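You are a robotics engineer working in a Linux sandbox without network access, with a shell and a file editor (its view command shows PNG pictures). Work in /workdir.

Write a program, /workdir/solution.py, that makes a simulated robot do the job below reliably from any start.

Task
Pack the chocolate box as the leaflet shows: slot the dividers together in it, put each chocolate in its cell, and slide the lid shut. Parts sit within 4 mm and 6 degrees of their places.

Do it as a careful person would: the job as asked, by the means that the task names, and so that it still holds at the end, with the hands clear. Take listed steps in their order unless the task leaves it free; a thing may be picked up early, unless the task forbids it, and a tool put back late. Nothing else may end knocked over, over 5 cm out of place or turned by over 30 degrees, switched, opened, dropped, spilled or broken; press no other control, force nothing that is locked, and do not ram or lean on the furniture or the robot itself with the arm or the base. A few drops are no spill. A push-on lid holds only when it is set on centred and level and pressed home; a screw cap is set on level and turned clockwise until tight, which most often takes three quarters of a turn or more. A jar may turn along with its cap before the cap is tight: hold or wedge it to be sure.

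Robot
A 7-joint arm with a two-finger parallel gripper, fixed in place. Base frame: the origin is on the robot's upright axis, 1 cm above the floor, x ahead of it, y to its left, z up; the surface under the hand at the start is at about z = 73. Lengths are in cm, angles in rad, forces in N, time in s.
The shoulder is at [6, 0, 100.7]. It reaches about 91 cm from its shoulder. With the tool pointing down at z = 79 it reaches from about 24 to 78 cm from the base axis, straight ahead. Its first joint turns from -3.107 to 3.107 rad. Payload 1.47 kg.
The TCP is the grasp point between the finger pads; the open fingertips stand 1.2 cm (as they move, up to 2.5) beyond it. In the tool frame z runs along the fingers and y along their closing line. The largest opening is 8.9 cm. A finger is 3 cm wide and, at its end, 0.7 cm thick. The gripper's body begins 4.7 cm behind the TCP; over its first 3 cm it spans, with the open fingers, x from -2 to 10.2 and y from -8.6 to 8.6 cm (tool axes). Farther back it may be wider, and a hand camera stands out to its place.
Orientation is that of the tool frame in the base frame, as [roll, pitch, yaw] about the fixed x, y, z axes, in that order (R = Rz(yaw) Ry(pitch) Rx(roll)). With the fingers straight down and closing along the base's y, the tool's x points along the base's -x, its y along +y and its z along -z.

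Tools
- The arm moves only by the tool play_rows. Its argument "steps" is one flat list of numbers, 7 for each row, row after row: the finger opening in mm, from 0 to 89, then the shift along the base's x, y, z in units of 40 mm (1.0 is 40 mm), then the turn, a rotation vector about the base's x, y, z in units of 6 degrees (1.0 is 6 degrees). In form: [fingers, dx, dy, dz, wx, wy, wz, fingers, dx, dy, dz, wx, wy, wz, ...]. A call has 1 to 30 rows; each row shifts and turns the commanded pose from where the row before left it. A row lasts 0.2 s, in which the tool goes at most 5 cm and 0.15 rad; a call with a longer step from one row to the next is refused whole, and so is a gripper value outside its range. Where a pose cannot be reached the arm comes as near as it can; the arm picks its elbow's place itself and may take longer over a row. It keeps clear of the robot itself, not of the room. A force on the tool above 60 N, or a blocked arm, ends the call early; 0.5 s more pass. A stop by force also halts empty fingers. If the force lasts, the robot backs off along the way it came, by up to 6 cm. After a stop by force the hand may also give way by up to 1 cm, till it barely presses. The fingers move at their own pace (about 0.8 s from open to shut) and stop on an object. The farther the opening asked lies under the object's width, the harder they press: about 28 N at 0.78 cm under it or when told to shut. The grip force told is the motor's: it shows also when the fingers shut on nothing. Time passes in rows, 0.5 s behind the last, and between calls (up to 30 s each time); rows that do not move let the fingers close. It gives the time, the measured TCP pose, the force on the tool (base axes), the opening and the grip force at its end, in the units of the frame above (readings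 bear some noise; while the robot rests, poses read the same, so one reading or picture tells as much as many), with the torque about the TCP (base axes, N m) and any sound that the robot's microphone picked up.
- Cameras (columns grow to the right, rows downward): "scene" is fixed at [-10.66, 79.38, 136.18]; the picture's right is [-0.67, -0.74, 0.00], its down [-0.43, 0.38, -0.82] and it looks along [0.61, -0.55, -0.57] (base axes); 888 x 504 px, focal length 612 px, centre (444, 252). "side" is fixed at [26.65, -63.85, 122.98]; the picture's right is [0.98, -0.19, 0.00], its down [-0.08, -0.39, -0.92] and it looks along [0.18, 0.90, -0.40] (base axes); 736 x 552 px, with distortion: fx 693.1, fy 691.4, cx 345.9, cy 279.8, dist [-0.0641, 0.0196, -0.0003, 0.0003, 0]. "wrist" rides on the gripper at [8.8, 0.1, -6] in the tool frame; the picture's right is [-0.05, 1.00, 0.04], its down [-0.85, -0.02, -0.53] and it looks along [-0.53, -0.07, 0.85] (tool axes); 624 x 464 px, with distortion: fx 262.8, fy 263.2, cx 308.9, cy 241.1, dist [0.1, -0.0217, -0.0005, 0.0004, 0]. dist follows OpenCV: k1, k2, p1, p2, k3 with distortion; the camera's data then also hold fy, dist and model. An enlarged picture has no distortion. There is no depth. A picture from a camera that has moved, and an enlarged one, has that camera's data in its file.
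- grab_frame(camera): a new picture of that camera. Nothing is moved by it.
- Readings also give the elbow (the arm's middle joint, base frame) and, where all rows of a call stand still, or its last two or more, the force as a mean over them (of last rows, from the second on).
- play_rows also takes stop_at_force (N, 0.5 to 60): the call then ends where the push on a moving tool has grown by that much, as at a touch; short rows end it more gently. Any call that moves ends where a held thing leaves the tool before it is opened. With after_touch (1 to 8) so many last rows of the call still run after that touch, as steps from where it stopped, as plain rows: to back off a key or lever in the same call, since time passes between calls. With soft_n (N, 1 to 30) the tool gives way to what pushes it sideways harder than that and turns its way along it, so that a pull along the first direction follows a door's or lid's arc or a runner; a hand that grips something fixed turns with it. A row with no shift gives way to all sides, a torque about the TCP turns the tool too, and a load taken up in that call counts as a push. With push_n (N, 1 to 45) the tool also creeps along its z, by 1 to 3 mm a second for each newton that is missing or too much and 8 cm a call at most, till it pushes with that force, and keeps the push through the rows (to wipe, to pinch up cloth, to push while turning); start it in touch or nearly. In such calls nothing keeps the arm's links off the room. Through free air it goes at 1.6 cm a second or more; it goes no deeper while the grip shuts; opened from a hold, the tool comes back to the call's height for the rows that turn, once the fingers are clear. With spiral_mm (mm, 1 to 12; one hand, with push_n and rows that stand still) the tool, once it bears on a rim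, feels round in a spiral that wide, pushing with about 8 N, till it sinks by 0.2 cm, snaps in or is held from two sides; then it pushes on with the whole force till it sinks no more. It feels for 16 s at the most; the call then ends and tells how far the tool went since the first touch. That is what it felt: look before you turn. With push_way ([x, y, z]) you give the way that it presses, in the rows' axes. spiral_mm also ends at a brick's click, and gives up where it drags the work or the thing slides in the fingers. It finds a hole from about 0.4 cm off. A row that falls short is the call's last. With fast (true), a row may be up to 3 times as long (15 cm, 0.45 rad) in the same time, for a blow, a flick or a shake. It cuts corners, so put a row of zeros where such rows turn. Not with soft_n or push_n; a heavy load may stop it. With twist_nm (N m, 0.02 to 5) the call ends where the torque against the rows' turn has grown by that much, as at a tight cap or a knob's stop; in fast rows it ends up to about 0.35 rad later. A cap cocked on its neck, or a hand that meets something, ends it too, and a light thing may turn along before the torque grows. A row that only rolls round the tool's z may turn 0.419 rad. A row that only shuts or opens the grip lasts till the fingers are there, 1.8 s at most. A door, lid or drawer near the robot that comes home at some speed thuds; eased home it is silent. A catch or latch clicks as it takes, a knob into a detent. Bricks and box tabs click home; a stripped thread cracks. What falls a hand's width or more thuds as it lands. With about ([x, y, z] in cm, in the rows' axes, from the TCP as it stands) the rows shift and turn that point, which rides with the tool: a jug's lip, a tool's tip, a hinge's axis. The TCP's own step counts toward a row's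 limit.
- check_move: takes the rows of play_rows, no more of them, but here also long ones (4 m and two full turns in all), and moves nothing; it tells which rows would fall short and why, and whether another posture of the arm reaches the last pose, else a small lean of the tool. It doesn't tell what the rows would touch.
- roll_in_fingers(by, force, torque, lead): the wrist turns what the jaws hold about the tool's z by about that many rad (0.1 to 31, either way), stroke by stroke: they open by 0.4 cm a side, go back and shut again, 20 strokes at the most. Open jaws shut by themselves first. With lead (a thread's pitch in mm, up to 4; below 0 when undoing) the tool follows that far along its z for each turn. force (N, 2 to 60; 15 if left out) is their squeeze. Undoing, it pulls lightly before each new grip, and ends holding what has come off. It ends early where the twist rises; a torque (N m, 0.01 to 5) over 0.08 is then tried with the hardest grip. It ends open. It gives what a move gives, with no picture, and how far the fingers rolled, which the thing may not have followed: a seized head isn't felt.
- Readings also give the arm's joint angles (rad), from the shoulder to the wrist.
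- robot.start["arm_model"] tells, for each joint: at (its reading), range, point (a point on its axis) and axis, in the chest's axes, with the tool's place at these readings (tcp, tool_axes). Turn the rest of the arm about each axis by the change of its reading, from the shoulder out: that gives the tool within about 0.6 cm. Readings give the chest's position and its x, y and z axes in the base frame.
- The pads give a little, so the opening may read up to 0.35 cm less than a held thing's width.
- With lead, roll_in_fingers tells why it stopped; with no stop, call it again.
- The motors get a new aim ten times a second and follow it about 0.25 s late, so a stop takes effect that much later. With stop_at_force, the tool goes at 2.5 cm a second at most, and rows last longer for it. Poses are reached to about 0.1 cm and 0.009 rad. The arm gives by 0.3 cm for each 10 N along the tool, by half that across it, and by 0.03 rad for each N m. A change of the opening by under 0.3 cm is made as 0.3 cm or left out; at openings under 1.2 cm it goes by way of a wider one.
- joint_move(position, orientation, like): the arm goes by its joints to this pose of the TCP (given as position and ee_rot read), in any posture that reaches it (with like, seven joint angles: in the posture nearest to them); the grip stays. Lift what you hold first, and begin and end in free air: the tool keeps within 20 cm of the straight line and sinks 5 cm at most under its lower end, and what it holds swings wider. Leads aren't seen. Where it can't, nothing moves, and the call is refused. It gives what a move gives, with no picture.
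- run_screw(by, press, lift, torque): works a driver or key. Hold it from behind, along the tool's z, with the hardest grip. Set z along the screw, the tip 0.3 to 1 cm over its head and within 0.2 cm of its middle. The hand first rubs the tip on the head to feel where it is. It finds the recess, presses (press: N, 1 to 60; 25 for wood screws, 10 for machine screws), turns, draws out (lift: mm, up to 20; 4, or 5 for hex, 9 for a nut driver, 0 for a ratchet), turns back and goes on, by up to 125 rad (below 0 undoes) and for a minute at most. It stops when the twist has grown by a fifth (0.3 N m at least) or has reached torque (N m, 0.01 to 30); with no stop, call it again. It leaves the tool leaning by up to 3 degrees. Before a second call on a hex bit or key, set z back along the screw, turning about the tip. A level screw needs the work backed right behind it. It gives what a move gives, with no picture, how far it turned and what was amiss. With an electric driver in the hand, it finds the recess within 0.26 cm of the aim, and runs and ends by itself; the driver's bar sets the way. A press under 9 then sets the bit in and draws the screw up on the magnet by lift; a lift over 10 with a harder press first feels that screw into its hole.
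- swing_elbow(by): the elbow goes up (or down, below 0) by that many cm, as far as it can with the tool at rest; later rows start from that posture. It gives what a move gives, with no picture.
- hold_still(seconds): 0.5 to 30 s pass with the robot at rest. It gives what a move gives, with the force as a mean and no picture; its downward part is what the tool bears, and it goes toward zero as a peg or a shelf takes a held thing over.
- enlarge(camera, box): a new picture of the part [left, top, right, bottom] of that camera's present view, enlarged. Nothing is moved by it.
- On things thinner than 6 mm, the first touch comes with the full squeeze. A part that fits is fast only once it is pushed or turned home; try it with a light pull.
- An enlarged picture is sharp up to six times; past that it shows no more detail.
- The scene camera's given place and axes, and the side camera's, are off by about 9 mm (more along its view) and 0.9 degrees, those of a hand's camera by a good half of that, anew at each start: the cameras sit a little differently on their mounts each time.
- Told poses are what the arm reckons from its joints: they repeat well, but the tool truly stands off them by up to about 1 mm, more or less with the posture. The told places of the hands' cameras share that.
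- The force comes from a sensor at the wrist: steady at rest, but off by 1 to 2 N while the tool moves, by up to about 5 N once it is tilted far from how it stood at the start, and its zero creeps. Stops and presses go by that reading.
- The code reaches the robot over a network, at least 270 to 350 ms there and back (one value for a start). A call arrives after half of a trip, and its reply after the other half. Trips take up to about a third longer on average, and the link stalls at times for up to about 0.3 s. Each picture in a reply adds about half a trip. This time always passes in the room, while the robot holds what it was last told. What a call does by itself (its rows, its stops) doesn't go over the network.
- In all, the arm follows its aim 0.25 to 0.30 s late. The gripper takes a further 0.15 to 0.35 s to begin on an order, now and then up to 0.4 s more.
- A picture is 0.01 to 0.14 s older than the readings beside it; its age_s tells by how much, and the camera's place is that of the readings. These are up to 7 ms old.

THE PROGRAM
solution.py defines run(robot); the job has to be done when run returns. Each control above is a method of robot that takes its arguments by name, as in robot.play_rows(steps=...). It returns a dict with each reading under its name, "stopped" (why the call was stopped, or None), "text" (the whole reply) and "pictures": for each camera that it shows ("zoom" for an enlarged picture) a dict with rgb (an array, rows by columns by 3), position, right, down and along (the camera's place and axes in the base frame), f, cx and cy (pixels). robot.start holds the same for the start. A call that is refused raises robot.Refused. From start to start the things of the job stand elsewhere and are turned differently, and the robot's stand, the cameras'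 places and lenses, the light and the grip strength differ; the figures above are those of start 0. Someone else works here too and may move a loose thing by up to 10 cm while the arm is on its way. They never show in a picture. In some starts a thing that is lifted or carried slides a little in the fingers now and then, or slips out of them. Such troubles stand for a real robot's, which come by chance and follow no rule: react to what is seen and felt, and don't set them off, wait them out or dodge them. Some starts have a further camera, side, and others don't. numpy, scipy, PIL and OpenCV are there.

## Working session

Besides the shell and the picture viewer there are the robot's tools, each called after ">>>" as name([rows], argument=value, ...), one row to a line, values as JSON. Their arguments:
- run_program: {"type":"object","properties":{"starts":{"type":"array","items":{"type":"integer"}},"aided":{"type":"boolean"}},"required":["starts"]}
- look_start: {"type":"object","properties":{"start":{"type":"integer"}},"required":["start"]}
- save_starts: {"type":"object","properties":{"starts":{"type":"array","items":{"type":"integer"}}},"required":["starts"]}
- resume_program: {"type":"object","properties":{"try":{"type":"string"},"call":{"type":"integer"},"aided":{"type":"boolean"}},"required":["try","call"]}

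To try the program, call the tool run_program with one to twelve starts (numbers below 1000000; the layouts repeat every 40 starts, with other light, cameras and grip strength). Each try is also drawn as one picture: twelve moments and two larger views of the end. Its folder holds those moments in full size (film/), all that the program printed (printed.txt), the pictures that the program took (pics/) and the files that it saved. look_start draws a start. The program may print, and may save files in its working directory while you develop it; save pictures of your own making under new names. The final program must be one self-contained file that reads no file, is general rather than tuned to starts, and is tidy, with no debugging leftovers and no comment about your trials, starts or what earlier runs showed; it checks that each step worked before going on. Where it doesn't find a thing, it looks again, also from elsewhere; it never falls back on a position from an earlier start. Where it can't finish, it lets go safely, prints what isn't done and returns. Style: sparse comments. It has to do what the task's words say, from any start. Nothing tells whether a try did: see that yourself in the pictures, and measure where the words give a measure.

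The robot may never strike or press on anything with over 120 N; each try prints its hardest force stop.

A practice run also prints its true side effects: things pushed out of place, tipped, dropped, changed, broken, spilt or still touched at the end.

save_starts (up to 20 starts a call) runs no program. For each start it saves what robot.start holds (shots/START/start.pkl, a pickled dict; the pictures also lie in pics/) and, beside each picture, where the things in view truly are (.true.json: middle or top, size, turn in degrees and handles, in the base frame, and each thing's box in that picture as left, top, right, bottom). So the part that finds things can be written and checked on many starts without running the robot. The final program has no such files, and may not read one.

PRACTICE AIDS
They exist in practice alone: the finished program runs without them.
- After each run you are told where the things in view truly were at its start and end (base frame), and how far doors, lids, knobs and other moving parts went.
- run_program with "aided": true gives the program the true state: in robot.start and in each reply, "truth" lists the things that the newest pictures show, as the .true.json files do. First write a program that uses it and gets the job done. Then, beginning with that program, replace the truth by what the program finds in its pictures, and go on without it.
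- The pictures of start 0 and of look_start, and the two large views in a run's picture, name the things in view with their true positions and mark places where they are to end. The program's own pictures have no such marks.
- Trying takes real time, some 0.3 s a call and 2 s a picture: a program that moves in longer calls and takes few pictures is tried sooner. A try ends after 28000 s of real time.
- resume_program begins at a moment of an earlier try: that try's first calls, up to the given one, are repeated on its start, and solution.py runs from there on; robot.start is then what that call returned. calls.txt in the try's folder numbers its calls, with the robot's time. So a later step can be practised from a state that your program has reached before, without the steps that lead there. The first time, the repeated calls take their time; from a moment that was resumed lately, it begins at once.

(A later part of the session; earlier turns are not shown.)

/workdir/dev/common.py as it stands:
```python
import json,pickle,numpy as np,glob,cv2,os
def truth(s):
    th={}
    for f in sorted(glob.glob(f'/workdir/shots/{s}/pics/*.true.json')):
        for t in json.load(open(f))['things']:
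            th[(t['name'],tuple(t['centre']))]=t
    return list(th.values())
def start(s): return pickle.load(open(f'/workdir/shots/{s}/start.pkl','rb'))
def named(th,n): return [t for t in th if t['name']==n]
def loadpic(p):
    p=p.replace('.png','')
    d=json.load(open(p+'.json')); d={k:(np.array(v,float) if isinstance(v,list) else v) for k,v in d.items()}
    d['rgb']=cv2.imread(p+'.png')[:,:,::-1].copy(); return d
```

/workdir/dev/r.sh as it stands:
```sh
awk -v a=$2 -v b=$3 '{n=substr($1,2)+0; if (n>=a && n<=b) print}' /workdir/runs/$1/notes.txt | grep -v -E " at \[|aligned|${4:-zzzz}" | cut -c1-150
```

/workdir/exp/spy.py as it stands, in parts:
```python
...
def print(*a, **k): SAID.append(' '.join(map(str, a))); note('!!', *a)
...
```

```bash
cd /workdir && sed -n 300,745p src/k_steps.py
```

```text
    """Gets a fallen divider between the pads; one that lies flat is first laid on the box's wall."""

    def __init__(self, step, face):
        self.step, self.bench, self.arm, self.face = step, step.bench, step.arm, face
        self.width, self.half = step.scale * DIVIDER_HIGH, step.scale * step.length / 2
        self.stood = Pose(vec(0, self.width, -DIVIDER_THICK) / 2, turn(-X * 90 * DEG))
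        self.obstacles = np.vstack([step.stock.obstacles(face), step.stock.block])
        self.holds = list(step.grips([1.2]))

    def fetch(self):
        options = self.scoops(self.face, self.obstacles) if self.face.y[2] > 0.6 else []
        if not options:
            options = self.scoops(self.lay_on_wall(), None)
        grip, pose, opening = cheapest(options, "the divider is out of reach")
        arm, start = self.arm, pose.moved(-1.7 * pose.z)
        self.bench.hover(start, opening)
        if arm.feel(start, 4.5) or arm.feel(pose, 4.5, 0.3):
            raise Trouble("the fingers met something on the way down")
        arm.jaws(0)
        note('scoop', arm.opening, arm.reply['force'], arm.pose.p - pose.p, pose.tilt / DEG)
        upright = level(self.face.p + (self.width - 1.5) * Z, self.face.yaw)
        self.bench.source = min(upright @ grip, upright.reversed() @ grip, key=arm.effort), opening
        arm.play(arm.steps(arm.pose, arm.pose.moved(2.8 * Z - 0.8 * pose.z), 0.3))
        arm.rise(CARRY, 1.0)
        note('scooped', arm.opening)
        if arm.opening < 0.12:
            raise Slipped("the fingers did not get hold of the part")
        return grip.moved(0.3 * (opening - 1.3) * Z)

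    def scoops(self, face, obstacles):
        """Grips on the faces in which the fingers come in aslant and the divider turns to follow them."""
        options = []
        for (cost, grip), skew in itertools.product(self.holds, range(-40, 41, 10)):
            pose = face @ self.stood @ Pose(-0.75 * Z, turn(X * skew * DEG)) @ grip.moved(0.75 * Z)
            opening = 1.3 + abs(skew) / 45
            if pose.z[2] < -0.6 and (obstacles is None or finger_room(pose, opening, obstacles) > 0):
                cost += self.arm.effort(pose.moved(2 * Z), self.bench.above(pose, CARRY))
                options.append((cost + abs(skew) / 10 + 12 * grip.tilt, (grip, pose, opening)))
        return [option for option in options if math.isfinite(option[0])]

    def rests(self):
        """Places on the box's walls, with the top edge jutting out, and the costs of the new grip there."""
        box = self.bench.box
        walls = [(x, side * 5.05, (1 - side) * math.pi / 2) for x in (0, -4, 4) for side in (1, -1)]
        for x, y, yaw in walls + [(-9.5, 0, math.pi / 2)]:
            rest = level(self.step.scale * vec(x, y, BOX_TOP + DIVIDER_THICK), yaw)
            room = np.linalg.norm(flat(self.obstacles - (box @ rest)(9 * Y)), axis=1).min()
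            cost = min((cost for cost, _ in self.scoops(box @ rest, None)), default=math.inf)
            yield cost + max(0, 6 - room) + abs(x) / 20, rest

    def edge_grips(self):
        """Grips across the divider's height, with the fingertips as level as the pads allow."""
        bench, rests, options = self.bench, list(self.rests()), []
        for x in np.arange(0.6 - self.half, self.half - 0.5, 0.7):
            for lean, grip in grips(vec(x, 0, -0.6), self.width):
                skew = np.clip(math.asin((self.face @ grip).y[2]) / DEG, -12, 12)
                pose = skewed(self.face @ grip, skew).moved(-abs(skew) / 40 * Z)
                room = finger_room(pose.moved(0.3 * Z), self.width + 0.7, self.obstacles)
                if room > 0:
                    cost = (self.arm.effort(pose, bench.above(pose, HOVER)) + 12 * abs(pose.x[2])
                            + 0.3 * (lean + abs(x)) + 6 * max(0, 0.6 - room))
                    options += [(cost + more + self.arm.effort(bench.above(bench.box @ rest @ grip, CARRY)),
                                 (pose, skew, rest)) for more, rest in rests]
        return [option for option in options if math.isfinite(option[0])]

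    def lay_on_wall(self):
        bench, arm = self.bench, self.arm
        options = [] if self.step.awkward else self.edge_grips()
        self.step.awkward = bool(options)  # until the grip has held
        if not options:
            self.free()
            raise Trouble("the divider had to be moved clear")
        pose, skew, rest = cheapest(options, "")
        bench.hover(pose, self.width + 0.7)
        bench.take(pose.moved(-0.5 * Z), self.width, self.width - 0.6,
                   short=1.2 + abs(skew) / 40 + 1.5 * abs(pose.x[2]))
        grip = self.face.inv() @ skewed(arm.pose, -skew)
        grip = grip.moved(-grip.p[1] * Y)
        note('rest', rest.p, grip.p, skew)
        arm.rise(CARRY, 1.0)
        self.step.awkward = False
        bench.carry_to_box(rest @ grip)
        goal = bench.box @ rest @ grip
        arm.settle(bench.above(goal, HOVER), 0.06, self.half)
        arm.feel(goal.moved(-0.3 * Z), 3, 0.3)
        note('laid', arm.pose.p - goal.p, arm.reply['force'], arm.opening)
        bench.let_go(self.width + 0.7)
        self.step.stock.lost = (bench.box @ rest).p
        return bench.box @ rest

    def room(self, shift):
        """How good a place the divider would have, moved by this much: clear of things, yet near the box."""
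        spots = self.face(lattice(vec(0, -0.7, 0.7) * self.half, (0,))) + shift
        clear = np.linalg.norm(flat(self.obstacles - spots[:, None]), axis=2).min(1)
        return np.minimum(clear, 4).mean() - 0.05 * norm(spots[0] - self.bench.box.p)

    def free(self):
        """Moves the divider to where there is more room: a flat one is drawn, any other pushed."""
        bench, arm, face = self.bench, self.arm, self.face
        if face.tilt < 0.2 and face.p[2] < arm.table + 1.2:
            shift = max(4 * toward(face.yaw + np.arange(8) * 45 * DEG), key=self.room)
            roomy = np.linalg.norm(flat(self.obstacles - face.p - shift), axis=1).min() > 3
            return bench.drag(face(lattice(vec(0, -0.5, 0.5) * self.half, (0,))), shift, roomy * 50 * DEG)
        pose, shift = cheapest(self.pushes(), "the divider cannot be got at")
        bench.hover(pose, 0)
        arm.settle(bench.above(pose, HOVER), 0.07, 4)
        arm.feel(pose, 3)
        arm.feel(arm.pose.moved(shift), 8)
        note('pushed', shift, arm.pose.p - pose.p, arm.reply['stopped'])

    def pushes(self):
        """Pushes that topple a divider standing on its head, or else shift it along and off the block."""
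        bench, face = self.bench, self.face
        high = face(math.copysign(self.width / 2, face.y[2]) * Y) - 0.5 * Z
        beneath = np.linalg.norm(flat(self.step.stock.block - face.p), axis=1) < 2.6
        on_block = beneath.sum() > 20 and abs(face.x[2]) < 0.07
        far = 12 if on_block else 5
        if on_block:
            high[2] = max(high[2] - 0.4, self.arm.table + BLOCK_TOP * bench.scale + 0.14)
        if face.y[2] < -0.7:
            pushes = [(high + x * face.x, -unit(flat(face.z)), 5) for x in (0, 1 - self.half, self.half - 1)]
        else:
            pushes = [(high - side * self.half * face.x + y * flat(face.p - high), side * unit(flat(face.x)), far)
                      for side in (1, -1) for y in (0.3, 0, 1, 2)[:2 if on_block else 4]]
        for (spot, way, far), yaw in itertools.product(pushes, (90, -90, 0, 180)):
            passed = self.obstacles - np.arange(far + 1)[:, None, None] * way
            for lean, pose in grips(spot - 2.3 * way, 0, [heading(way) + yaw * DEG]):
                if lean < 1.1 and finger_room(pose, 0, passed).min() > 0:
                    effort = self.arm.effort(pose, pose.moved(far * way), bench.above(pose, HOVER))
                    yield effort + 2 * lean + (yaw % 180 == 0) - self.room((far - 1.5) * way), (pose, far * way)


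class DividerStock(Stock):
    """The dividers that are not yet in their slots."""

    def __init__(self, bench):
        super().__init__(bench)
        self.across, self.standing, self.fallen, self.block = None, [], [], NO_LOAD

    def spots(self):
        bench = self.bench
        yield from self.places()
        for views in bench.surveys():
            known = [(bench.box.p, 13)] + [(spot, 13) for spot in (lid_spot(bench, views), sweets_spot(bench, views))
                                           if spot is not None]
            yield from clutter(views, bench.box.p, bench.arm.table, known)[:2]

    def find(self, length):
        bench = self.bench
        bench.arm.asked = WIDE
        for spot in self.spots():
            if bench.arm.radius(spot) < 92 and self.look(spot, length):
                if spot is not self.lost:
                    self.spot = np.mean([pose.p for _, pose in self.standing + self.fallen], 0)
                self.across = self.standing[0][1].y if self.standing and not self.fallen else None
                return
        raise Trouble("no such divider is to be seen")

    def look(self, spot, length):
        """Tells whether there is such a divider; fallen ones are looked for once anything is amiss."""
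        bench, table = self.bench, self.bench.arm.table
        across = toward(bench.arm.bearing(spot) + 0.9) if self.across is None else self.across
        radius = 18 if spot is self.lost else 14
        views = bench.eyes.look_twice(spot, radius, across=across)
        if self.across is None:
            views.append(bench.eyes.look_from(ring(spot, radius), 27, 0.3 * np.cross(across, Z)))
        found = dividers_in(views, spot, 16, table, bench.scale, [length, SHORT, SHORT, SHORT])
        self.standing, self.fallen = [pair for pair in found if not bench.in_box(pair[1].p)], []
        if length not in dict(self.standing) or self.across is None and self.spot is not None:
            self.add_fallen(views, spot, 16)
        note('dividers', len(self.standing), [(n, f.p, f.y[2], f.x[2]) for n, f in self.fallen], level=2)
        return length in dict(self.standing + self.fallen)

    def add_fallen(self, views, spot, radius):
        bench = self.bench
        found = fallen_in(views, spot, radius, bench.arm.table, bench.scale)
        self.fallen = [(length, face) for length, face in found if face.y[2] < 0.92]
        for length, face in self.fallen:
            self.standing = [(size, pose) for size, pose in self.standing
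                             if (abs(face.inv()(pose.p)) > (length / 2, 1.9, 0.8)).any()]
            for view in views:
                view.hide(around(face, bench.scale * vec(length, DIVIDER_HIGH) / 2, 0.35, -0.1))
        wood = woodwork(views, spot, bench.arm.table)
        self.block = wood[~bench.in_box(wood)]

    def examine(self, length, face):
        """The fallen divider as views from right across it show it."""
        eyes = self.bench.eyes
        views = eyes.look_twice(face.p, 13, 22, unit(np.cross(Z, face.x)), 0.45)
        self.add_fallen(views + [eyes.look_from(ring(face.p, 13), 22)], face.p, 6)
        note('examined', [(n, f.p, f.y[2], f.x[2]) for n, f in self.fallen])
        return cheapest([(norm(pose.p - face.p), pose) for size, pose in self.fallen if size == length],
                        "the fallen divider cannot be made out")

    def obstacles(self, wanted):
        """Points on the box and on the other dividers."""
        outlines = [shape(length).at(pose, self.bench.scale)
                    for shape, found in ((divider_top, self.standing), (divider_face, self.fallen))
                    for length, pose in found if pose is not wanted]
        return np.vstack([outline.points for outline in outlines] + [self.bench.box_points()])


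def sweets_spot(bench, views, kind=None):
    """The middle of the chocolates that the overview shows outside the box."""
    height = bench.arm.table + PLATTER * bench.scale
    found = [pair for view in views
             for pair in chocolates_in([view], view.on_level([view.centre * (1, 0.8)], height)[0], 34, bench.scale)]
    spots = np.array([pose.p for sort, pose in found if sort in ((kind,) if kind else ("red", "gold"))
                      and not bench.in_box(pose.p, 1)]).reshape(-1, 3)
    if not len(spots):
        return None
    near = np.linalg.norm(spots[:, None] - spots, axis=2) < 18
    return spots[near[near.sum(1).argmax()]].mean(0)


def lid_spot(bench, views):
    height = bench.arm.table + 1.4
    lid, score = strongest(lid_in([view], view.on_level([view.centre * (1, 0.8)], height)[0], 34, bench.scale)
                           for view in views)
    return lid.p if score > 0.65 else None


class Platter(Stock):
    """The chocolates that are not yet in the box."""

    def __init__(self, bench):
        super().__init__(bench)
        self.level, self.vacated = bench.arm.table + PLATTER * bench.scale, []

    def in_box(self, point):
        return self.bench.in_box(point, 0.3)

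    def spots(self, kind):
        yield from self.places()
        for views in self.bench.surveys():
            spot = sweets_spot(self.bench, views, None if self.spot is None else kind)
            if spot is not None:
                yield spot
            looked = [] if spot is None else [spot]
            for view in views:
                middle = view.on_level([view.centre * (1, 0.8)], self.level)[0]
                for _, pose in tumbled_in([view], middle - 0.3 * Z, 34, self.bench.scale, self.in_box):
                    if all(norm(pose.p - other) > 11 for other in looked) and len(looked) < 5:
                        looked.append(pose.p)
                        yield pose.p

    def find(self, kind):
        """The chocolates at a place where one of this kind stands or any lies tipped over."""
        bench = self.bench
        bench.arm.asked = WIDE
        for spot in self.spots(kind):
            usual, spot = self.spot is None or spot is self.spot, flat(spot) + self.level * Z
            views = bench.eyes.look_twice(spot, 17, 29)
            found = [(sort, Pose(flat(pose.p) + self.level * Z) if -0.35 < pose.p[2] - self.level else pose)
                     for sort, pose in chocolates_in(views, spot, 18, bench.scale, 0.8) if not self.in_box(pose.p)]
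            note('sweets', len(found), level=2)
            tipped = [] if usual and kind in dict(found) else self.tipped(views, spot)
            if tipped:
                return tipped + [pair for pair in found if all(norm(pair[1](Z) - pose(Z)) > 2 for _, pose in tipped)]
            if kind in dict(found):
                if usual or len(found) > 1:
                    self.spot, self.lost = np.mean([pose.p for _, pose in found], 0), None
                return found
        raise Trouble(f"no {kind} chocolate is to be seen")

    def tipped(self, views, spot):
        bench = self.bench
        views = views + bench.eyes.look_twice(spot, 17, 29, toward(bench.arm.bearing(spot) + 0.6), 0.7)
        found = tumbled_in(views, spot - 0.2 * Z, 18, bench.scale, self.in_box)
        return [(kind, pose) for kind, pose in found
                if pose.z[2] < 0.9 and sum(view.shows(ring(pose(Z), 1.5)).all() for view in views) > 2]


class Chocolate(Step):
    """Takes a chocolate gently and lets it into its cell from just above the dividers."""

    tries = 9

    def __init__(self, bench, platter, index):
        super().__init__(bench, platter)
        self.kind, self.cell = bench.kinds[index], self.scale * CELLS[index]
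        self.name = f"Chocolate {index + 1} ({self.kind})"
        self.width, self.still_needed, self.released = 2.8 * self.scale, bench.kinds[index:].count(self.kind), False
        self.loose, self.fetches, self.doubted, self.astray, self.nudges = self.width + 0.35, 0, 0 * Z, None, 0
        along = np.arange(-9.5, 9.5, 0.12)
        walls = [lattice(along, (-4.6, 4.6, -5.1, 5.1), (3.3, 4, BOX_TOP)),
                 lattice((-9.05, -9.5), along, (3.3, 4, BOX_TOP)),
                 lattice((9.05, 9.5), along, (GROOVE,)),
                 lattice(along, (-0.15, 0.15), (3.3,)),
                 lattice(np.add.outer(SLOTS, (-0.15, 0.15)).ravel(), along, (3.3,)),
                 lattice(along[::4], along[::4], (2.9,))]
        walls = self.scale * np.vstack(walls) - self.cell
        self.walls = walls[np.linalg.norm(flat(walls), axis=1) < 3.8]

    def done(self):
        bench = self.bench
        for distance in (18, 24, 30):
            view = bench.look_at_box(flat(self.cell) / 20, distance + 2 * (self.attempt - self.nudges))
            cell = bench.box(self.cell)
            if view.shows(ring(cell + 1.5 * Z, 1.8)).all():
                break
        pose, score = fit_chocolate([view], self.kind, self.scale, Pose(cell))
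        there = score > 0.6 and kind_at([view], pose, self.scale) == self.kind
        note(self.name, score, there, (pose.p - cell) @ self.bench.box.R, level=2 if there and norm(pose.p - cell) < 0.25 else 1)
        self.astray = bench.box.inv()(pose.p) - self.cell if there else None
        return there and norm(self.astray) < 0.31 + 0.02 * self.nudges

    def act(self):
        if self.astray is not None:
            return self.centre()
        self.make_room()
        sweets = self.stock.find(self.kind)
        if sweets[0][1].z[2] < 0.9:
            return self.stand_up(*sweets[0], sweets)
        if self.released and [kind for kind, _ in sweets].count(self.kind) < self.still_needed:
            raise Trouble("the chocolate is not seen to sit right in its cell")
        self.insert(self.fetch(*self.choose(sweets)))

    def surface(self, kind, pose):
        return pose(self.scale * np.vstack([ring(height * Z, radius) for radius, height in CUP + PROFILES[kind]]))

    def obstacles(self, wanted, sweets):
        others = [self.surface(kind, pose) for kind, pose in sweets if pose is not wanted]
        return np.vstack(others + [self.bench.box_points()])

    def stand_up(self, kind, part, sweets):
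        """Leans the hand over with a tipped chocolate, and sets it down as near upright as it can."""
        bench, arm, leans = self.bench, self.arm, (-22, -12, 0, 25, 40, 50)
        middle, obstacles = part(1.3 * self.scale * Z), self.obstacles(part, sweets)
        places = [(0, spot + 1.6 * Z) for spot in self.stock.vacated] + [(12, middle + 0.3 * Z)]

        def holds(spot, lean):
            for yaw in heading(part.z) + np.arange(12) * 30 * DEG:
                pose = Pose(spot, pointing_down(yaw) @ turn(Y * lean * DEG))
                pose = pose @ Pose((lean / 100, 0, 0.45 - fingertip(self.width)))
                room = min(finger_room(pose, self.width + 0.6, obstacles), bench.hand_room(pose),
                           np.linalg.norm(obstacles - spot, axis=1).min() - 1.0)
                cost = arm.effort(pose.moved(0.5 * Z), bench.above(pose, CARRY)) + 0.1 * abs(arm.posture(pose)[2])
                yield cost + 4 * max(0, 1.2 - room) if room > 0 else math.inf, pose

        goals = [min(((price + cost, pose, spot[2] - 1.4) for price, spot in places
                      for cost, pose in holds(spot, lean)), key=lambda goal: goal[0]) for lean in leans]
        options = [(cost + more + math.acos(0.999 * (goal @ pick.inv() @ part).z[2]) / DEG / 3, (pick, goal, floor))
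                   for lean in leans for cost, pick in holds(middle, lean) for more, goal, floor in goals]
        pick, goal, floor = cheapest(options, "the tipped chocolate cannot be got at")
        note('stand up', kind, math.acos(part.z[2] * 0.999) / DEG, middle, pick.tilt / DEG, goal.tilt / DEG, goal.p, math.acos(0.999 * (goal @ pick.inv() @ part).z[2]) / DEG)
        width, self.stock.lost = min(self.width, np.ptp(self.surface(kind, part) @ pick.y)), middle
        bench.hover(pick, self.width + 0.6)
        bench.take(pick, width, width - 0.42, slack=0.45, short=0.7)
        goal = goal.moved((floor - self.surface(kind, goal @ arm.pose.inv() @ part)[:, 2].min()) * Z)
        arm.rise(CARRY, 1.0)
        arm.travel(bench.above(goal, CARRY), 2.5)
        arm.feel(goal, 4.5)
        bench.let_go(self.width + 0.6)
        self.stock.lost = goal(2 * Z)

    def drops(self, grip, inward=0.0):
        """Tool poses that hold the chocolate as low in its cell as the fingers can go, with their costs."""
        falls, options = np.arange(0.4, 4.6, 0.04), []
        for yaw in np.arange(8) * 45 * DEG:
            turned = level(-inward * np.sign(flat(self.cell)), yaw - heading(grip.y)) @ grip
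            room = finger_room(turned, self.loose, self.walls - falls[:, None, None] * Z)
            fall = falls[room < 0.07].max() + 0.1
            pose = self.bench.box @ turned.moved(self.cell + fall * Z)
            options.append((4 * fall + 15 * inward + self.arm.effort(pose, self.bench.above(pose, CARRY)), pose))
        return options

    def choose(self, sweets):
        """The chocolate and the grip; one near the fingers' edge lets them go down beside the box's walls."""
        holds, options = [], []
        height = max(0.9, GRIP_HEIGHTS[self.kind] - 0.15 * (self.fetches // 2))
        upright = grips(height * self.scale * Z, self.width, [0])
        for (lean, grip), offset in itertools.product(upright, (0, 0.95, -0.95, 1.05, -1.05)):
            grip = grip.moved(offset * grip.x)
            holds.append((1.5 * lean + 0.5 * abs(offset) + min(cost for cost, _ in self.drops(grip)), grip))
        for kind, part in sweets:
            if kind != self.kind:
                continue
            obstacles = np.vstack([self.obstacles(part, sweets), ring(part.p, 3.2, 40)])
            for (cost, grip), yaw in itertools.product(holds, np.arange(24) * 15 * DEG):
                pose = part @ level(0 * Z, yaw) @ grip
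                room = finger_room(pose, self.width + 0.8, obstacles)
                if room > 0.05:
                    cost += self.arm.effort(pose, self.bench.above(pose, HOVER)) + 4 * max(0, 0.7 - room)
                    options.append((cost + 0.1 * abs(self.arm.posture(pose)[2]), (part, part.inv() @ pose)))
        return cheapest(options, "no such chocolate can be gripped")

    def fetch(self, part, grip):
        bench = self.bench
        bench.hover(part @ grip, self.width + 0.8)
        view = self.eyes.look(ring(part(Z), 4))
        seen, score = fit_chocolate([view], self.kind, self.scale, part)
        note('hover', score, seen.p - part.p, grip.tilt / DEG, level=2)
        if score < 0.65:
            seen, refound, self.doubted = part, norm(part.p - self.doubted) < 0.4, part.p
            if not refound:
                self.stock.lost = part.p
                raise Trouble("the chocolate is not seen where it was")
        self.fetches += 1
        bench.take(seen @ grip, self.width, self.width - 0.46)
        grip = seen.inv() @ self.arm.pose
        self.stock.vacated.append(seen.p)
        self.arm.rise(CARRY, 1.0)
        return grip.moved(-grip.y * (grip.p @ grip.y))

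    def insert(self, grip):
        bench, arm = self.bench, self.arm
        place = bench.box.inv() @ cheapest(self.drops(grip) + self.drops(grip, 0.08), "the cell is out of reach")
        bench.carry_to_box(place)
        goal = bench.box @ place
        for ready in (bench.above(goal, BOX_TOP + 3.4), goal.moved(0.4 * Z)):
            if ready.p[2] > goal.p[2] and not arm.feel(ready, 4.5):
                arm.settle(ready, 0.06, 3)
        arm.feel(goal, 4.5, 0.3)
        note('drop', arm.pose.p - goal.p, arm.reply['stopped'], arm.reply['finger_force'], arm.reply['force'][2], (goal @ grip.inv()).p[2] - bench.box(self.cell)[2], (grip.inv().p)[0])
        self.released = True
        bench.let_go(self.loose)

    def centre(self):
        """Draws a chocolate that has bounced aside to the middle of its cell, lightly, under the shut fingertips."""
        bench, arm = self.bench, self.arm
        stroke = -self.astray * min(1.1 + 0.4 * self.nudges, 2)
        top = self.scale * PROFILES[self.kind][-1][1] * Z - stroke / 2
        passed = self.walls[self.walls[:, 2] > 2.5] - vec(0, 1)[:, None, None] * stroke
        poses = [(3 * lean - 4 * finger_room(grip, 0, passed).min(), bench.box @ grip.moved(self.cell))
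                 for lean, grip in grips(top, 0, np.arange(8) * 45 * DEG)]
        pose = cheapest([(cost + arm.effort(pose), pose) for cost, pose in poses], "the cell is out of reach")
        self.nudges += 1
        bench.hover(pose, 0)
        arm.line(pose.moved(1.2 * Z), 1.0)
        arm.settle(pose.moved(1.2 * Z), 0.06, 3)
        free = arm.weigh()
        for height in np.arange(0.25, -0.4, -0.1):
            arm.line(pose.moved(height * Z), 0.3)
            if arm.weigh() - free > 1.0:
                note('nudge', height, (arm.pose.p - pose.p)[2], arm.reply['force'][2] - free, pose.tilt / DEG)
                goal = arm.pose.moved(bench.box.R @ stroke)
                arm.play(arm.steps(arm.pose, goal, 0.15), push_n=2.5, push_way=[0, 0, -1])
                note('nudged', arm.pose.p - goal.p, arm.reply['force'], free)
                return


ENTRY = 1.3  # how deep the first stroke takes the lid's tip


class Lid(Step):
```

```bash
cd /workdir/dev && bash r.sh 064_start95 255 470 | head -120
```

```text
#256 took 2.52 2.71 7.40 [-0.07 0.008 -0.04]
#259 box 0.98 [0.02 0.03 0.06]
#263 drop [-0.009 0.012 0.011] None 6.80 -0.30 1.70 0.99
#267 box 1.00 [-0.05 -0.04 -0.04]
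#267 Chocolate 4 (dark) 1.00 True [0.006 0.004 0.000]
#272 sweets 4
#274 hover 1.00 [0.007 0.019 0.000] 0.000
#276 took 2.24 2.71 0.10 [-0.02 -0.05 0.04]
#276 !! Chocolate 5 (gold): the fingers did not get hold of the part.
#280 box 1.00 [0.04 -0.017 -0.012]
#280 Chocolate 5 (gold) 0.24 False [-0.61 -0.49 0.000]
#286 sweets 4
#288 hover 1.00 [0.02 -0.04 0.000] 0.000
#291 took 2.44 2.71 6.70 [0.009 0.05 -0.08]
#294 box 0.93 [-0.019 0.04 -0.009]
#301 drop [-0.05 -0.006 -0.03] None 5.60 -0.40 1.66 -0.98
#305 box 1.00 [0.019 -0.04 0.008]
#305 Chocolate 5 (gold) 1.00 True [0.09 0.06 0.000]
#311 sweets 3
#313 hover 1.00 [0.04 -0.04 0.000] 0.000
#317 took 2.52 2.71 8.70 [-0.03 -0.003 -0.018]
#320 box 0.94 [-0.04 0.06 0.04]
#326 drop [0.011 0.013 0.03] None 8.50 -0.50 1.70 0.03
#330 box 1.00 [0.017 -0.03 -0.04]
#330 Chocolate 6 (dark) 1.00 True [-0.12 0.09 0.000]
#336 sweets 2
#338 hover 1.00 [-0.04 0.02 0.000] 0.000
#341 took 2.36 2.71 7.30 [0.10 0.004 0.10]
#342 !! Chocolate 7 (red): the part slipped out of the fingers.
#346 box 1.00 [-0.006 0.03 -0.001]
#346 Chocolate 7 (red) 0.31 False [0.78 -0.32 0.000]
#351 sweets 1
#356 tumbled [[red 2.00 0.32]]
#361 sweets 1
#366 tumbled [[white 2.00 0.70] [red 2.00 0.40] [dark 2.00 0.26] [white 75.00 0.05]]
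#370 sweets 1
#375 tumbled [[red 2.00 0.35]]
#375 tumbled [[dark 97.00 0.50] [dark 97.00 0.40] [dark 75.00 0.36] [dark 76.00 0.35] [dark 96.00 0.32] [white 164.00 0.31] [dark 80.00 0.31] [dark 97
#380 sweets 0
#384 tumbled [[dark 97.00 0.31] [dark 131.00 0.22] [red 81.00 0.03]]
#384 tumbled [[dark 97.00 0.40] [dark 78.00 0.38] [dark 99.00 0.36] [dark 77.00 0.34] [dark 97.00 0.33] [dark 78.00 0.28] [dark 97.00 0.27] [white 79.
#384 tumbled [[dark 2.00 0.94] [dark 2.00 0.94] [red 2.00 0.85] [red 2.00 0.76] [gold 2.00 0.56] [gold 2.00 0.55] [dark 79.00 0.37] [white 2.00 0.27] 
#389 sweets 1
#394 tumbled [[white 2.00 0.64] [red 2.00 0.40] [dark 2.00 0.17] [dark 2.00 0.14] [dark 82.00 0.12] [dark 76.00 0.06] [white 164.00 0.04]]
#401 tumbled [[red 2.00 0.37] [white 2.00 0.31] [white 79.00 0.28]]
#406 sweets 1
#411 tumbled [[red 2.00 0.32]]
#411 tumbled [[dark 94.00 0.40] [dark 75.00 0.35] [dark 94.00 0.30] [white 87.00 0.25] [white 97.00 0.23] [white 79.00 0.18]]
#411 tumbled [[dark 78.00 0.61] [dark 94.00 0.45] [dark 2.00 0.29] [white 78.00 0.27] [white 76.00 0.26] [white 76.00 0.23]]
#416 sweets 0
#420 tumbled [[dark 100.00 0.32] [dark 96.00 0.17] [red 78.00 0.09] [white 85.00 0.05] [dark 128.00 0.016] [white 78.00 0.015]]
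#422 !! unwind [-0.04 0.82 2.40 2.03 -0.72 1.42 0.56]
#424 joints [0.04 0.78 1.98 2.38 -0.99 0.93 0.68]
#425 joints [1.81 -0.48 0.04 2.08 0.04 1.16 -0.04]
#432 tumbled [[dark 96.00 0.45] [dark 129.00 0.44] [dark 2.00 0.39] [dark 80.00 0.38] [dark 97.00 0.38] [dark 95.00 0.33] [white 91.00 0.33] [dark 96.
#432 tumbled [[dark 74.00 0.46] [dark 97.00 0.34] [white 78.00 0.34] [dark 79.00 0.26] [white 91.00 0.22] [white 75.00 0.21] [dark 100.00 0.21]]
#432 tumbled [[red 2.00 0.38] [white 76.00 0.36] [white 82.00 0.28] [white 93.00 0.25] [dark 79.00 0.23]]
#437 sweets 1
#442 tumbled [[red 2.00 0.33]]
#446 sweets 0
#451 tumbled [[white 2.00 0.65] [dark 74.00 0.13] [white 2.00 0.09] [dark 82.00 0.09] [dark 80.00 0.09] [white 93.00 0.07] [white 94.00 0.07] [dark 13
#457 tumbled [[dark 78.00 0.28] [dark 80.00 0.26] [white 98.00 0.25] [white 79.00 0.24] [white 76.00 0.21] [white 92.00 0.21] [dark 80.00 0.20]]
#457 tumbled [[red 2.00 0.47] [white 2.00 0.25]]
#462 sweets 1
#467 tumbled [[red 2.00 0.32]]
#467 tumbled [[white 90.00 0.33] [white 78.00 0.24] [white 76.00 0.21]]
```

```bash
cd /workdir/dev && bash r.sh 064_start97 60 300 | head -120; cat ../exp/spy.py; cat lib.py
```

```text
#65 lower 4.20 [-0.07 -0.019 3.31] -0.20
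#72 lower 2.80 [0.03 -0.019 2.12] -0.30
#75 lower 1.40 [-0.04 0.02 0.90] 0.20
#76 gap [-0.006 0.03 -0.005] [-0.20 0.60 2.90]
#80 box 0.98 [0.008 0.03 0.05]
#80 The long divider 1.00 -0.014 0.001
#84 dividers 3 []
#84 grip [-2.02 0.000 1.34] 0.000 0 1.30
#86 hover 1.00
#89 took 0.28 0.27 19.20 [0.005 0.13 -0.002]
#93 box 1.00 [0.016 -0.017 -0.018]
#97 !! Short divider 1: the part slipped out of the fingers.
#101 box 0.98 [-0.04 0.009 0.006]
#101 Short divider 1 0.12 2.03 0.03
#108 dividers 0 []
#114 dividers 2 []
#114 grip [-2.02 0.000 1.34] 0.000 0 1.30
#116 hover 0.92
#119 took 0.28 0.27 18.50 [0.05 0.04 -0.014]
#123 box 1.00 [0.02 -0.012 -0.014]
#127 shown 0.25 0.66
#130 in hand 0.90 [0.004 0.08 -0.35] [0.000 0.06 0.005]
#134 lower 4.20 [-0.03 0.04 3.39] -0.10
#140 lower 2.80 [-0.006 0.02 2.10] 0.20
#143 lower 1.40 [0.004 0.003 0.86] 0.000
#144 gap [0.15 0.06 0.60] [0.20 -0.40 1.50]
#148 box 0.97 [-0.06 -0.50 -0.016]
#148 Short divider 1 0.80 0.10 0.009
#152 dividers 1 []
#152 grip [2.02 0.000 1.34] 0.000 0 1.30
#154 hover 0.91
#157 took 0.28 0.27 18.10 [-0.017 -0.02 -0.06]
#162 box 1.00 [0.009 0.02 0.02]
#164 in hand 0.84 [0.11 -0.02 -0.003] [-0.000 0.002 -0.008]
#168 lower 4.20 [0.02 0.007 3.40] 0.30
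#174 lower 2.80 [0.05 0.017 2.13] 0.30
#177 lower 1.40 [0.04 0.007 0.85] 0.30
#178 gap [-0.06 0.017 0.06] [-0.90 -0.20 2.80]
#182 box 0.97 [0.04 0.009 -0.002]
#182 Short divider 2 1.00 0.04 0.002
#186 dividers 0 []
#190 dividers 0 []
#194 dividers 0 []
#204 dividers 0 []
#208 dividers 0 []
#221 dividers 0 []
#225 dividers 0 []
#236 dividers 0 []
#240 dividers 0 []
#251 dividers 0 []
#255 dividers 0 []
#255 !! Short divider 3: no such divider is to be seen.
#257 box 0.99 [-0.005 -0.03 -0.007]
#257 Short divider 3 0.03 1.51 0.15
#261 dividers 0 []
#265 dividers 0 []
#269 dividers 0 []
#280 dividers 0 []
#284 dividers 0 []
#298 dividers 0 []


import pickle, traceback, sys
real_run = run
LOOKS, BENCH = [], []
class Spy:
    def __init__(s, robot): s.r = robot; s.start = robot.start; s.Refused = robot.Refused
    def __getattr__(s, name):
        def call(**k):
            r = getattr(s.r, name)(**k)
            CALLS.append(dict({a: b for a, b in r.items() if a != 'pictures'}, name=name, args=k))
            return r
        return call
def _init(self, robot, old=Bench.__init__):
    old(self, robot); BENCH.append(self)
Bench.__init__ = _init
def _look(self, points=None, name='wrist', old=Eyes.look):
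    v = old(self, points, name); b = BENCH[0]; f = sys._getframe(1); tags = []; step = ''
    while f:
        tags.append(f.f_code.co_qualname)
        if isinstance(f.f_locals.get('self'), Step): step = f.f_locals['self'].name
        f = f.f_back
    pr = lambda p: p and (p.p, p.R)
    LOOKS.append(dict(call=len(CALLS), cam=name, tags=tags[:7], step=step, pose=pr(v.pose), hidden=cv2.imencode('.png', v.hidden)[1], box=pr(b.box), scale=b.scale,
                      tool=pr(b.arm.pose), table=b.arm.table, kinds=b.kinds, fix={k: pr(p) for k, p in self.correction.items()}, leaflet=b.arm.leaflet and (pr(b.arm.leaflet[0]), b.arm.leaflet[1])))
    return v
Eyes.look = _look
import builtins
SAID = []
def print(*a, **k): SAID.append(' '.join(map(str, a))); note('!!', *a)
def run(robot):
    try: real_run(Spy(robot))
    except Exception: print(traceback.format_exc()[-900:])
    builtins.print(len(SAID) - 1, 'troubles;', SAID[-1])
    open('notes.txt', 'w').write('\n'.join(NOTES) + '\n'); pickle.dump(CALLS, open('calls.pkl', 'wb')); pickle.dump(LOOKS, open('looks.pkl', 'wb'))
import sys,glob,time
for f in sorted(glob.glob('/workdir/src/[a-y]_*.py')): exec(compile(open(f).read(),f,'exec'))
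from common import *
def sheet(ims,nc,out='/workdir/viz/m.png'):
    rows=[]
    for i in range(0,len(ims),nc):
        H=max(m.shape[0] for m in ims[i:i+nc]); rows.append(np.hstack([np.pad(m,((0,H-m.shape[0]+3),(0,3),(0,0))) for m in ims[i:i+nc]]))
    W=max(r.shape[1] for r in rows); cv2.imwrite(out,np.vstack([np.pad(r,((0,0),(0,W-r.shape[1]),(0,0))) for r in rows]))
def draw(v,pts=(),text='',w=480,crop=None):
    im=v.rgb[:,:,::-1].copy(); o=vec(0,0)
    if crop is not None:
        u=v.project(np.array(crop)); a=np.clip(u.min(0),0,v.size-9).astype(int); b=np.clip(u.max(0),a+8,v.size).astype(int); im=im[a[1]:b[1],a[0]:b[0]]; o=a
    k=w/max(im.shape[1],im.shape[0]); im=cv2.resize(im,None,fx=k,fy=k,interpolation=cv2.INTER_AREA if k<1 else cv2.INTER_CUBIC)
    for i,P in enumerate(pts):
        for u in (v.project(np.array(P).reshape(-1,3))-o+.5)*k-.5:
            if abs(u).max()<5000: cv2.circle(im,tuple(int(round(c*8)) for c in u),9,[(255,0,0),(0,0,255),(255,0,255),(255,255,0),(0,255,0)][i%5],-1,cv2.LINE_AA,3)
    cv2.putText(im,str(text),(3,14),0,.5,(0,0,255),1,cv2.LINE_AA); return im
def ortho(v,pose,xr,yr,ppc,text=''):
    xs=np.arange(xr[0],xr[1],1/ppc); ys=np.arange(yr[1],yr[0],-1/ppc)
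    im=np.nan_to_num(v.sample(v.rgb.astype(np.float32),pose(xs[None,:,None]*X+ys[:,None,None]*Y)))[:,:,::-1].astype(np.uint8).copy()
    cv2.putText(im,str(text),(3,14),0,.5,(0,0,255),1,cv2.LINE_AA); return im
def logs():
    for f in ['/workdir/runs/010_start1/log.pkl']+sorted(glob.glob('/workdir/runs/011_*/log.pkl'),key=lambda f:int(f.split('start')[1].split('/')[0])):
        s=int(f.split('start')[1].split('/')[0]); yield s,pickle.load(open(f,'rb'))
def views(log,tag,fix=Pose()): return [View(l['pic'],fix) for l in log if l['tag']==tag]
np.set_printoptions(suppress=True,linewidth=170,precision=3,legacy='1.25')
def cal(s):
    c=pickle.load(open('/workdir/dev/cal.pkl','rb'))[s]; return Pose(c[0],c[1]),Pose(c[2],c[3]),c[4]
class L: pass
def looks(pat,tag='',cam=None):
    for d in sorted(sum([glob.glob('/workdir/runs/%s*/looks.pkl'%p if 'start' not in p else '/workdir/runs/%s/looks.pkl'%p) for p in pat.split(',')],[])):
        d=d[:-10]; C=pickle.load(open(d+'/calls.pkl','rb')); K=pickle.load(open(d+'/looks.pkl','rb'))
        P=sorted([p for p in glob.glob(d+'/pics/*.png')],key=lambda p:int(os.path.basename(p).split('_')[0]))[-len(K):]
        for k,p in zip(K,P):
            if all(any(t in x for x in k['tags']) for t in tag.split('+')) and cam in (None,k['cam']):
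                l=L(); l.__dict__.update(k); l.run=d.split('/')[-1]; l.path=p
                l.view=View(loadpic(p)).placed(Pose(*k['pose'])); l.view.hidden=cv2.imdecode(k['hidden'],0)
                l.box=k['box'] and Pose(*k['box']); l.tool=Pose(*k['tool']); l.truth=C[k['call']-1].get('truth',[]); yield l
```

```bash
cd /workdir/dev && cat > t_64.py <<'E'
from lib import *
import sys
run=sys.argv[1]; a,b=int(sys.argv[2]),int(sys.argv[3])
C=pickle.load(open('/workdir/runs/%s/calls.pkl'%run,'rb'))
for i in range(a,b):
    c=C[i-1]; ar=dict(c['args']); st=ar.pop('steps',None)
    print(i,c['name'],round(c['time'],1),c.get('position'),'op',c.get('opening'),'ff',c.get('finger_force'),'F',c.get('force'),c['stopped'],ar, st and (len(st)//7,sorted(set(np.round(st[::7],1)))), c.get('sound',''))
    for t in c.get('truth',[]):
        if len(sys.argv)>4 and sys.argv[4] in t['name']: print('      ',{k:v for k,v in t.items() if k not in('box',)})
E
OMP_NUM_THREADS=1 OPENBLAS_NUM_THREADS=1 python t_64.py 064_start95 336 352 red | cut -c1-330; grep -n -E "!!|took|stand up" ../runs/064_start95/notes.txt | grep -v unwind | cut -c1-200 | tail -40
```

```text
7:#34 took 0.76 0.73 27.90 [0.017 -0.001 -0.016]
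12:#51 took 0.28 0.29 24.80 [-0.05 -0.03 -0.018]
26:#84 took 0.28 0.29 25.50 [0.02 -0.03 0.04]
40:#117 took 0.28 0.29 25.00 [-0.001 -0.04 -0.009]
54:#150 took 0.28 0.29 24.70 [-0.007 -0.05 0.007]
67:#187 took 2.44 2.71 8.40 [-0.09 0.011 -0.03]
74:#211 took 2.44 2.71 7.00 [-0.04 -0.020 -0.019]
81:#234 took 2.52 2.71 7.30 [-0.006 0.04 0.03]
88:#256 took 2.52 2.71 7.40 [-0.07 0.008 -0.04]
95:#276 took 2.24 2.71 0.10 [-0.02 -0.05 0.04]
96:#276 !! Chocolate 5 (gold): the fingers did not get hold of the part.
102:#291 took 2.44 2.71 6.70 [0.009 0.05 -0.08]
109:#317 took 2.52 2.71 8.70 [-0.03 -0.003 -0.018]
116:#341 took 2.36 2.71 7.30 [0.10 0.004 0.10]
117:#342 !! Chocolate 7 (red): the part slipped out of the fingers.
169:#498 !! Chocolate 7 (red): no red chocolate is to be seen.
205:#595 !! Chocolate 7 (red): no red chocolate is to be seen.
246:#707 !! Chocolate 7 (red): no red chocolate is to be seen.
280:#798 !! Chocolate 7 (red): no red chocolate is to be seen.
312:#882 !! Chocolate 7 (red): no red chocolate is to be seen.
348:#983 !! Chocolate 7 (red): no red chocolate is to be seen.
382:#1073 !! Chocolate 7 (red): no red chocolate is to be seen.
416:#1167 !! Chocolate 7 (red): no red chocolate is to be seen.
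420:#1170 !! Not done from this step on. Chocolate 7 (red): it did not work after several attempts.Traceback (most recent call last):
  File "/workdir/dev/t_64.py", line 7, in <module>
    print(i,c['name'],round(c['time'],1),c.get('position'),'op',c.get('opening'),'ff',c.get('finger_force'),'F',c.get('force'),c['stopped'],ar, st and (len(st)//7,sorted(set(np.round(st[::7],1)))), c.get('sound',''))
                            ~^^^^^^^^
KeyError: 'time'
```

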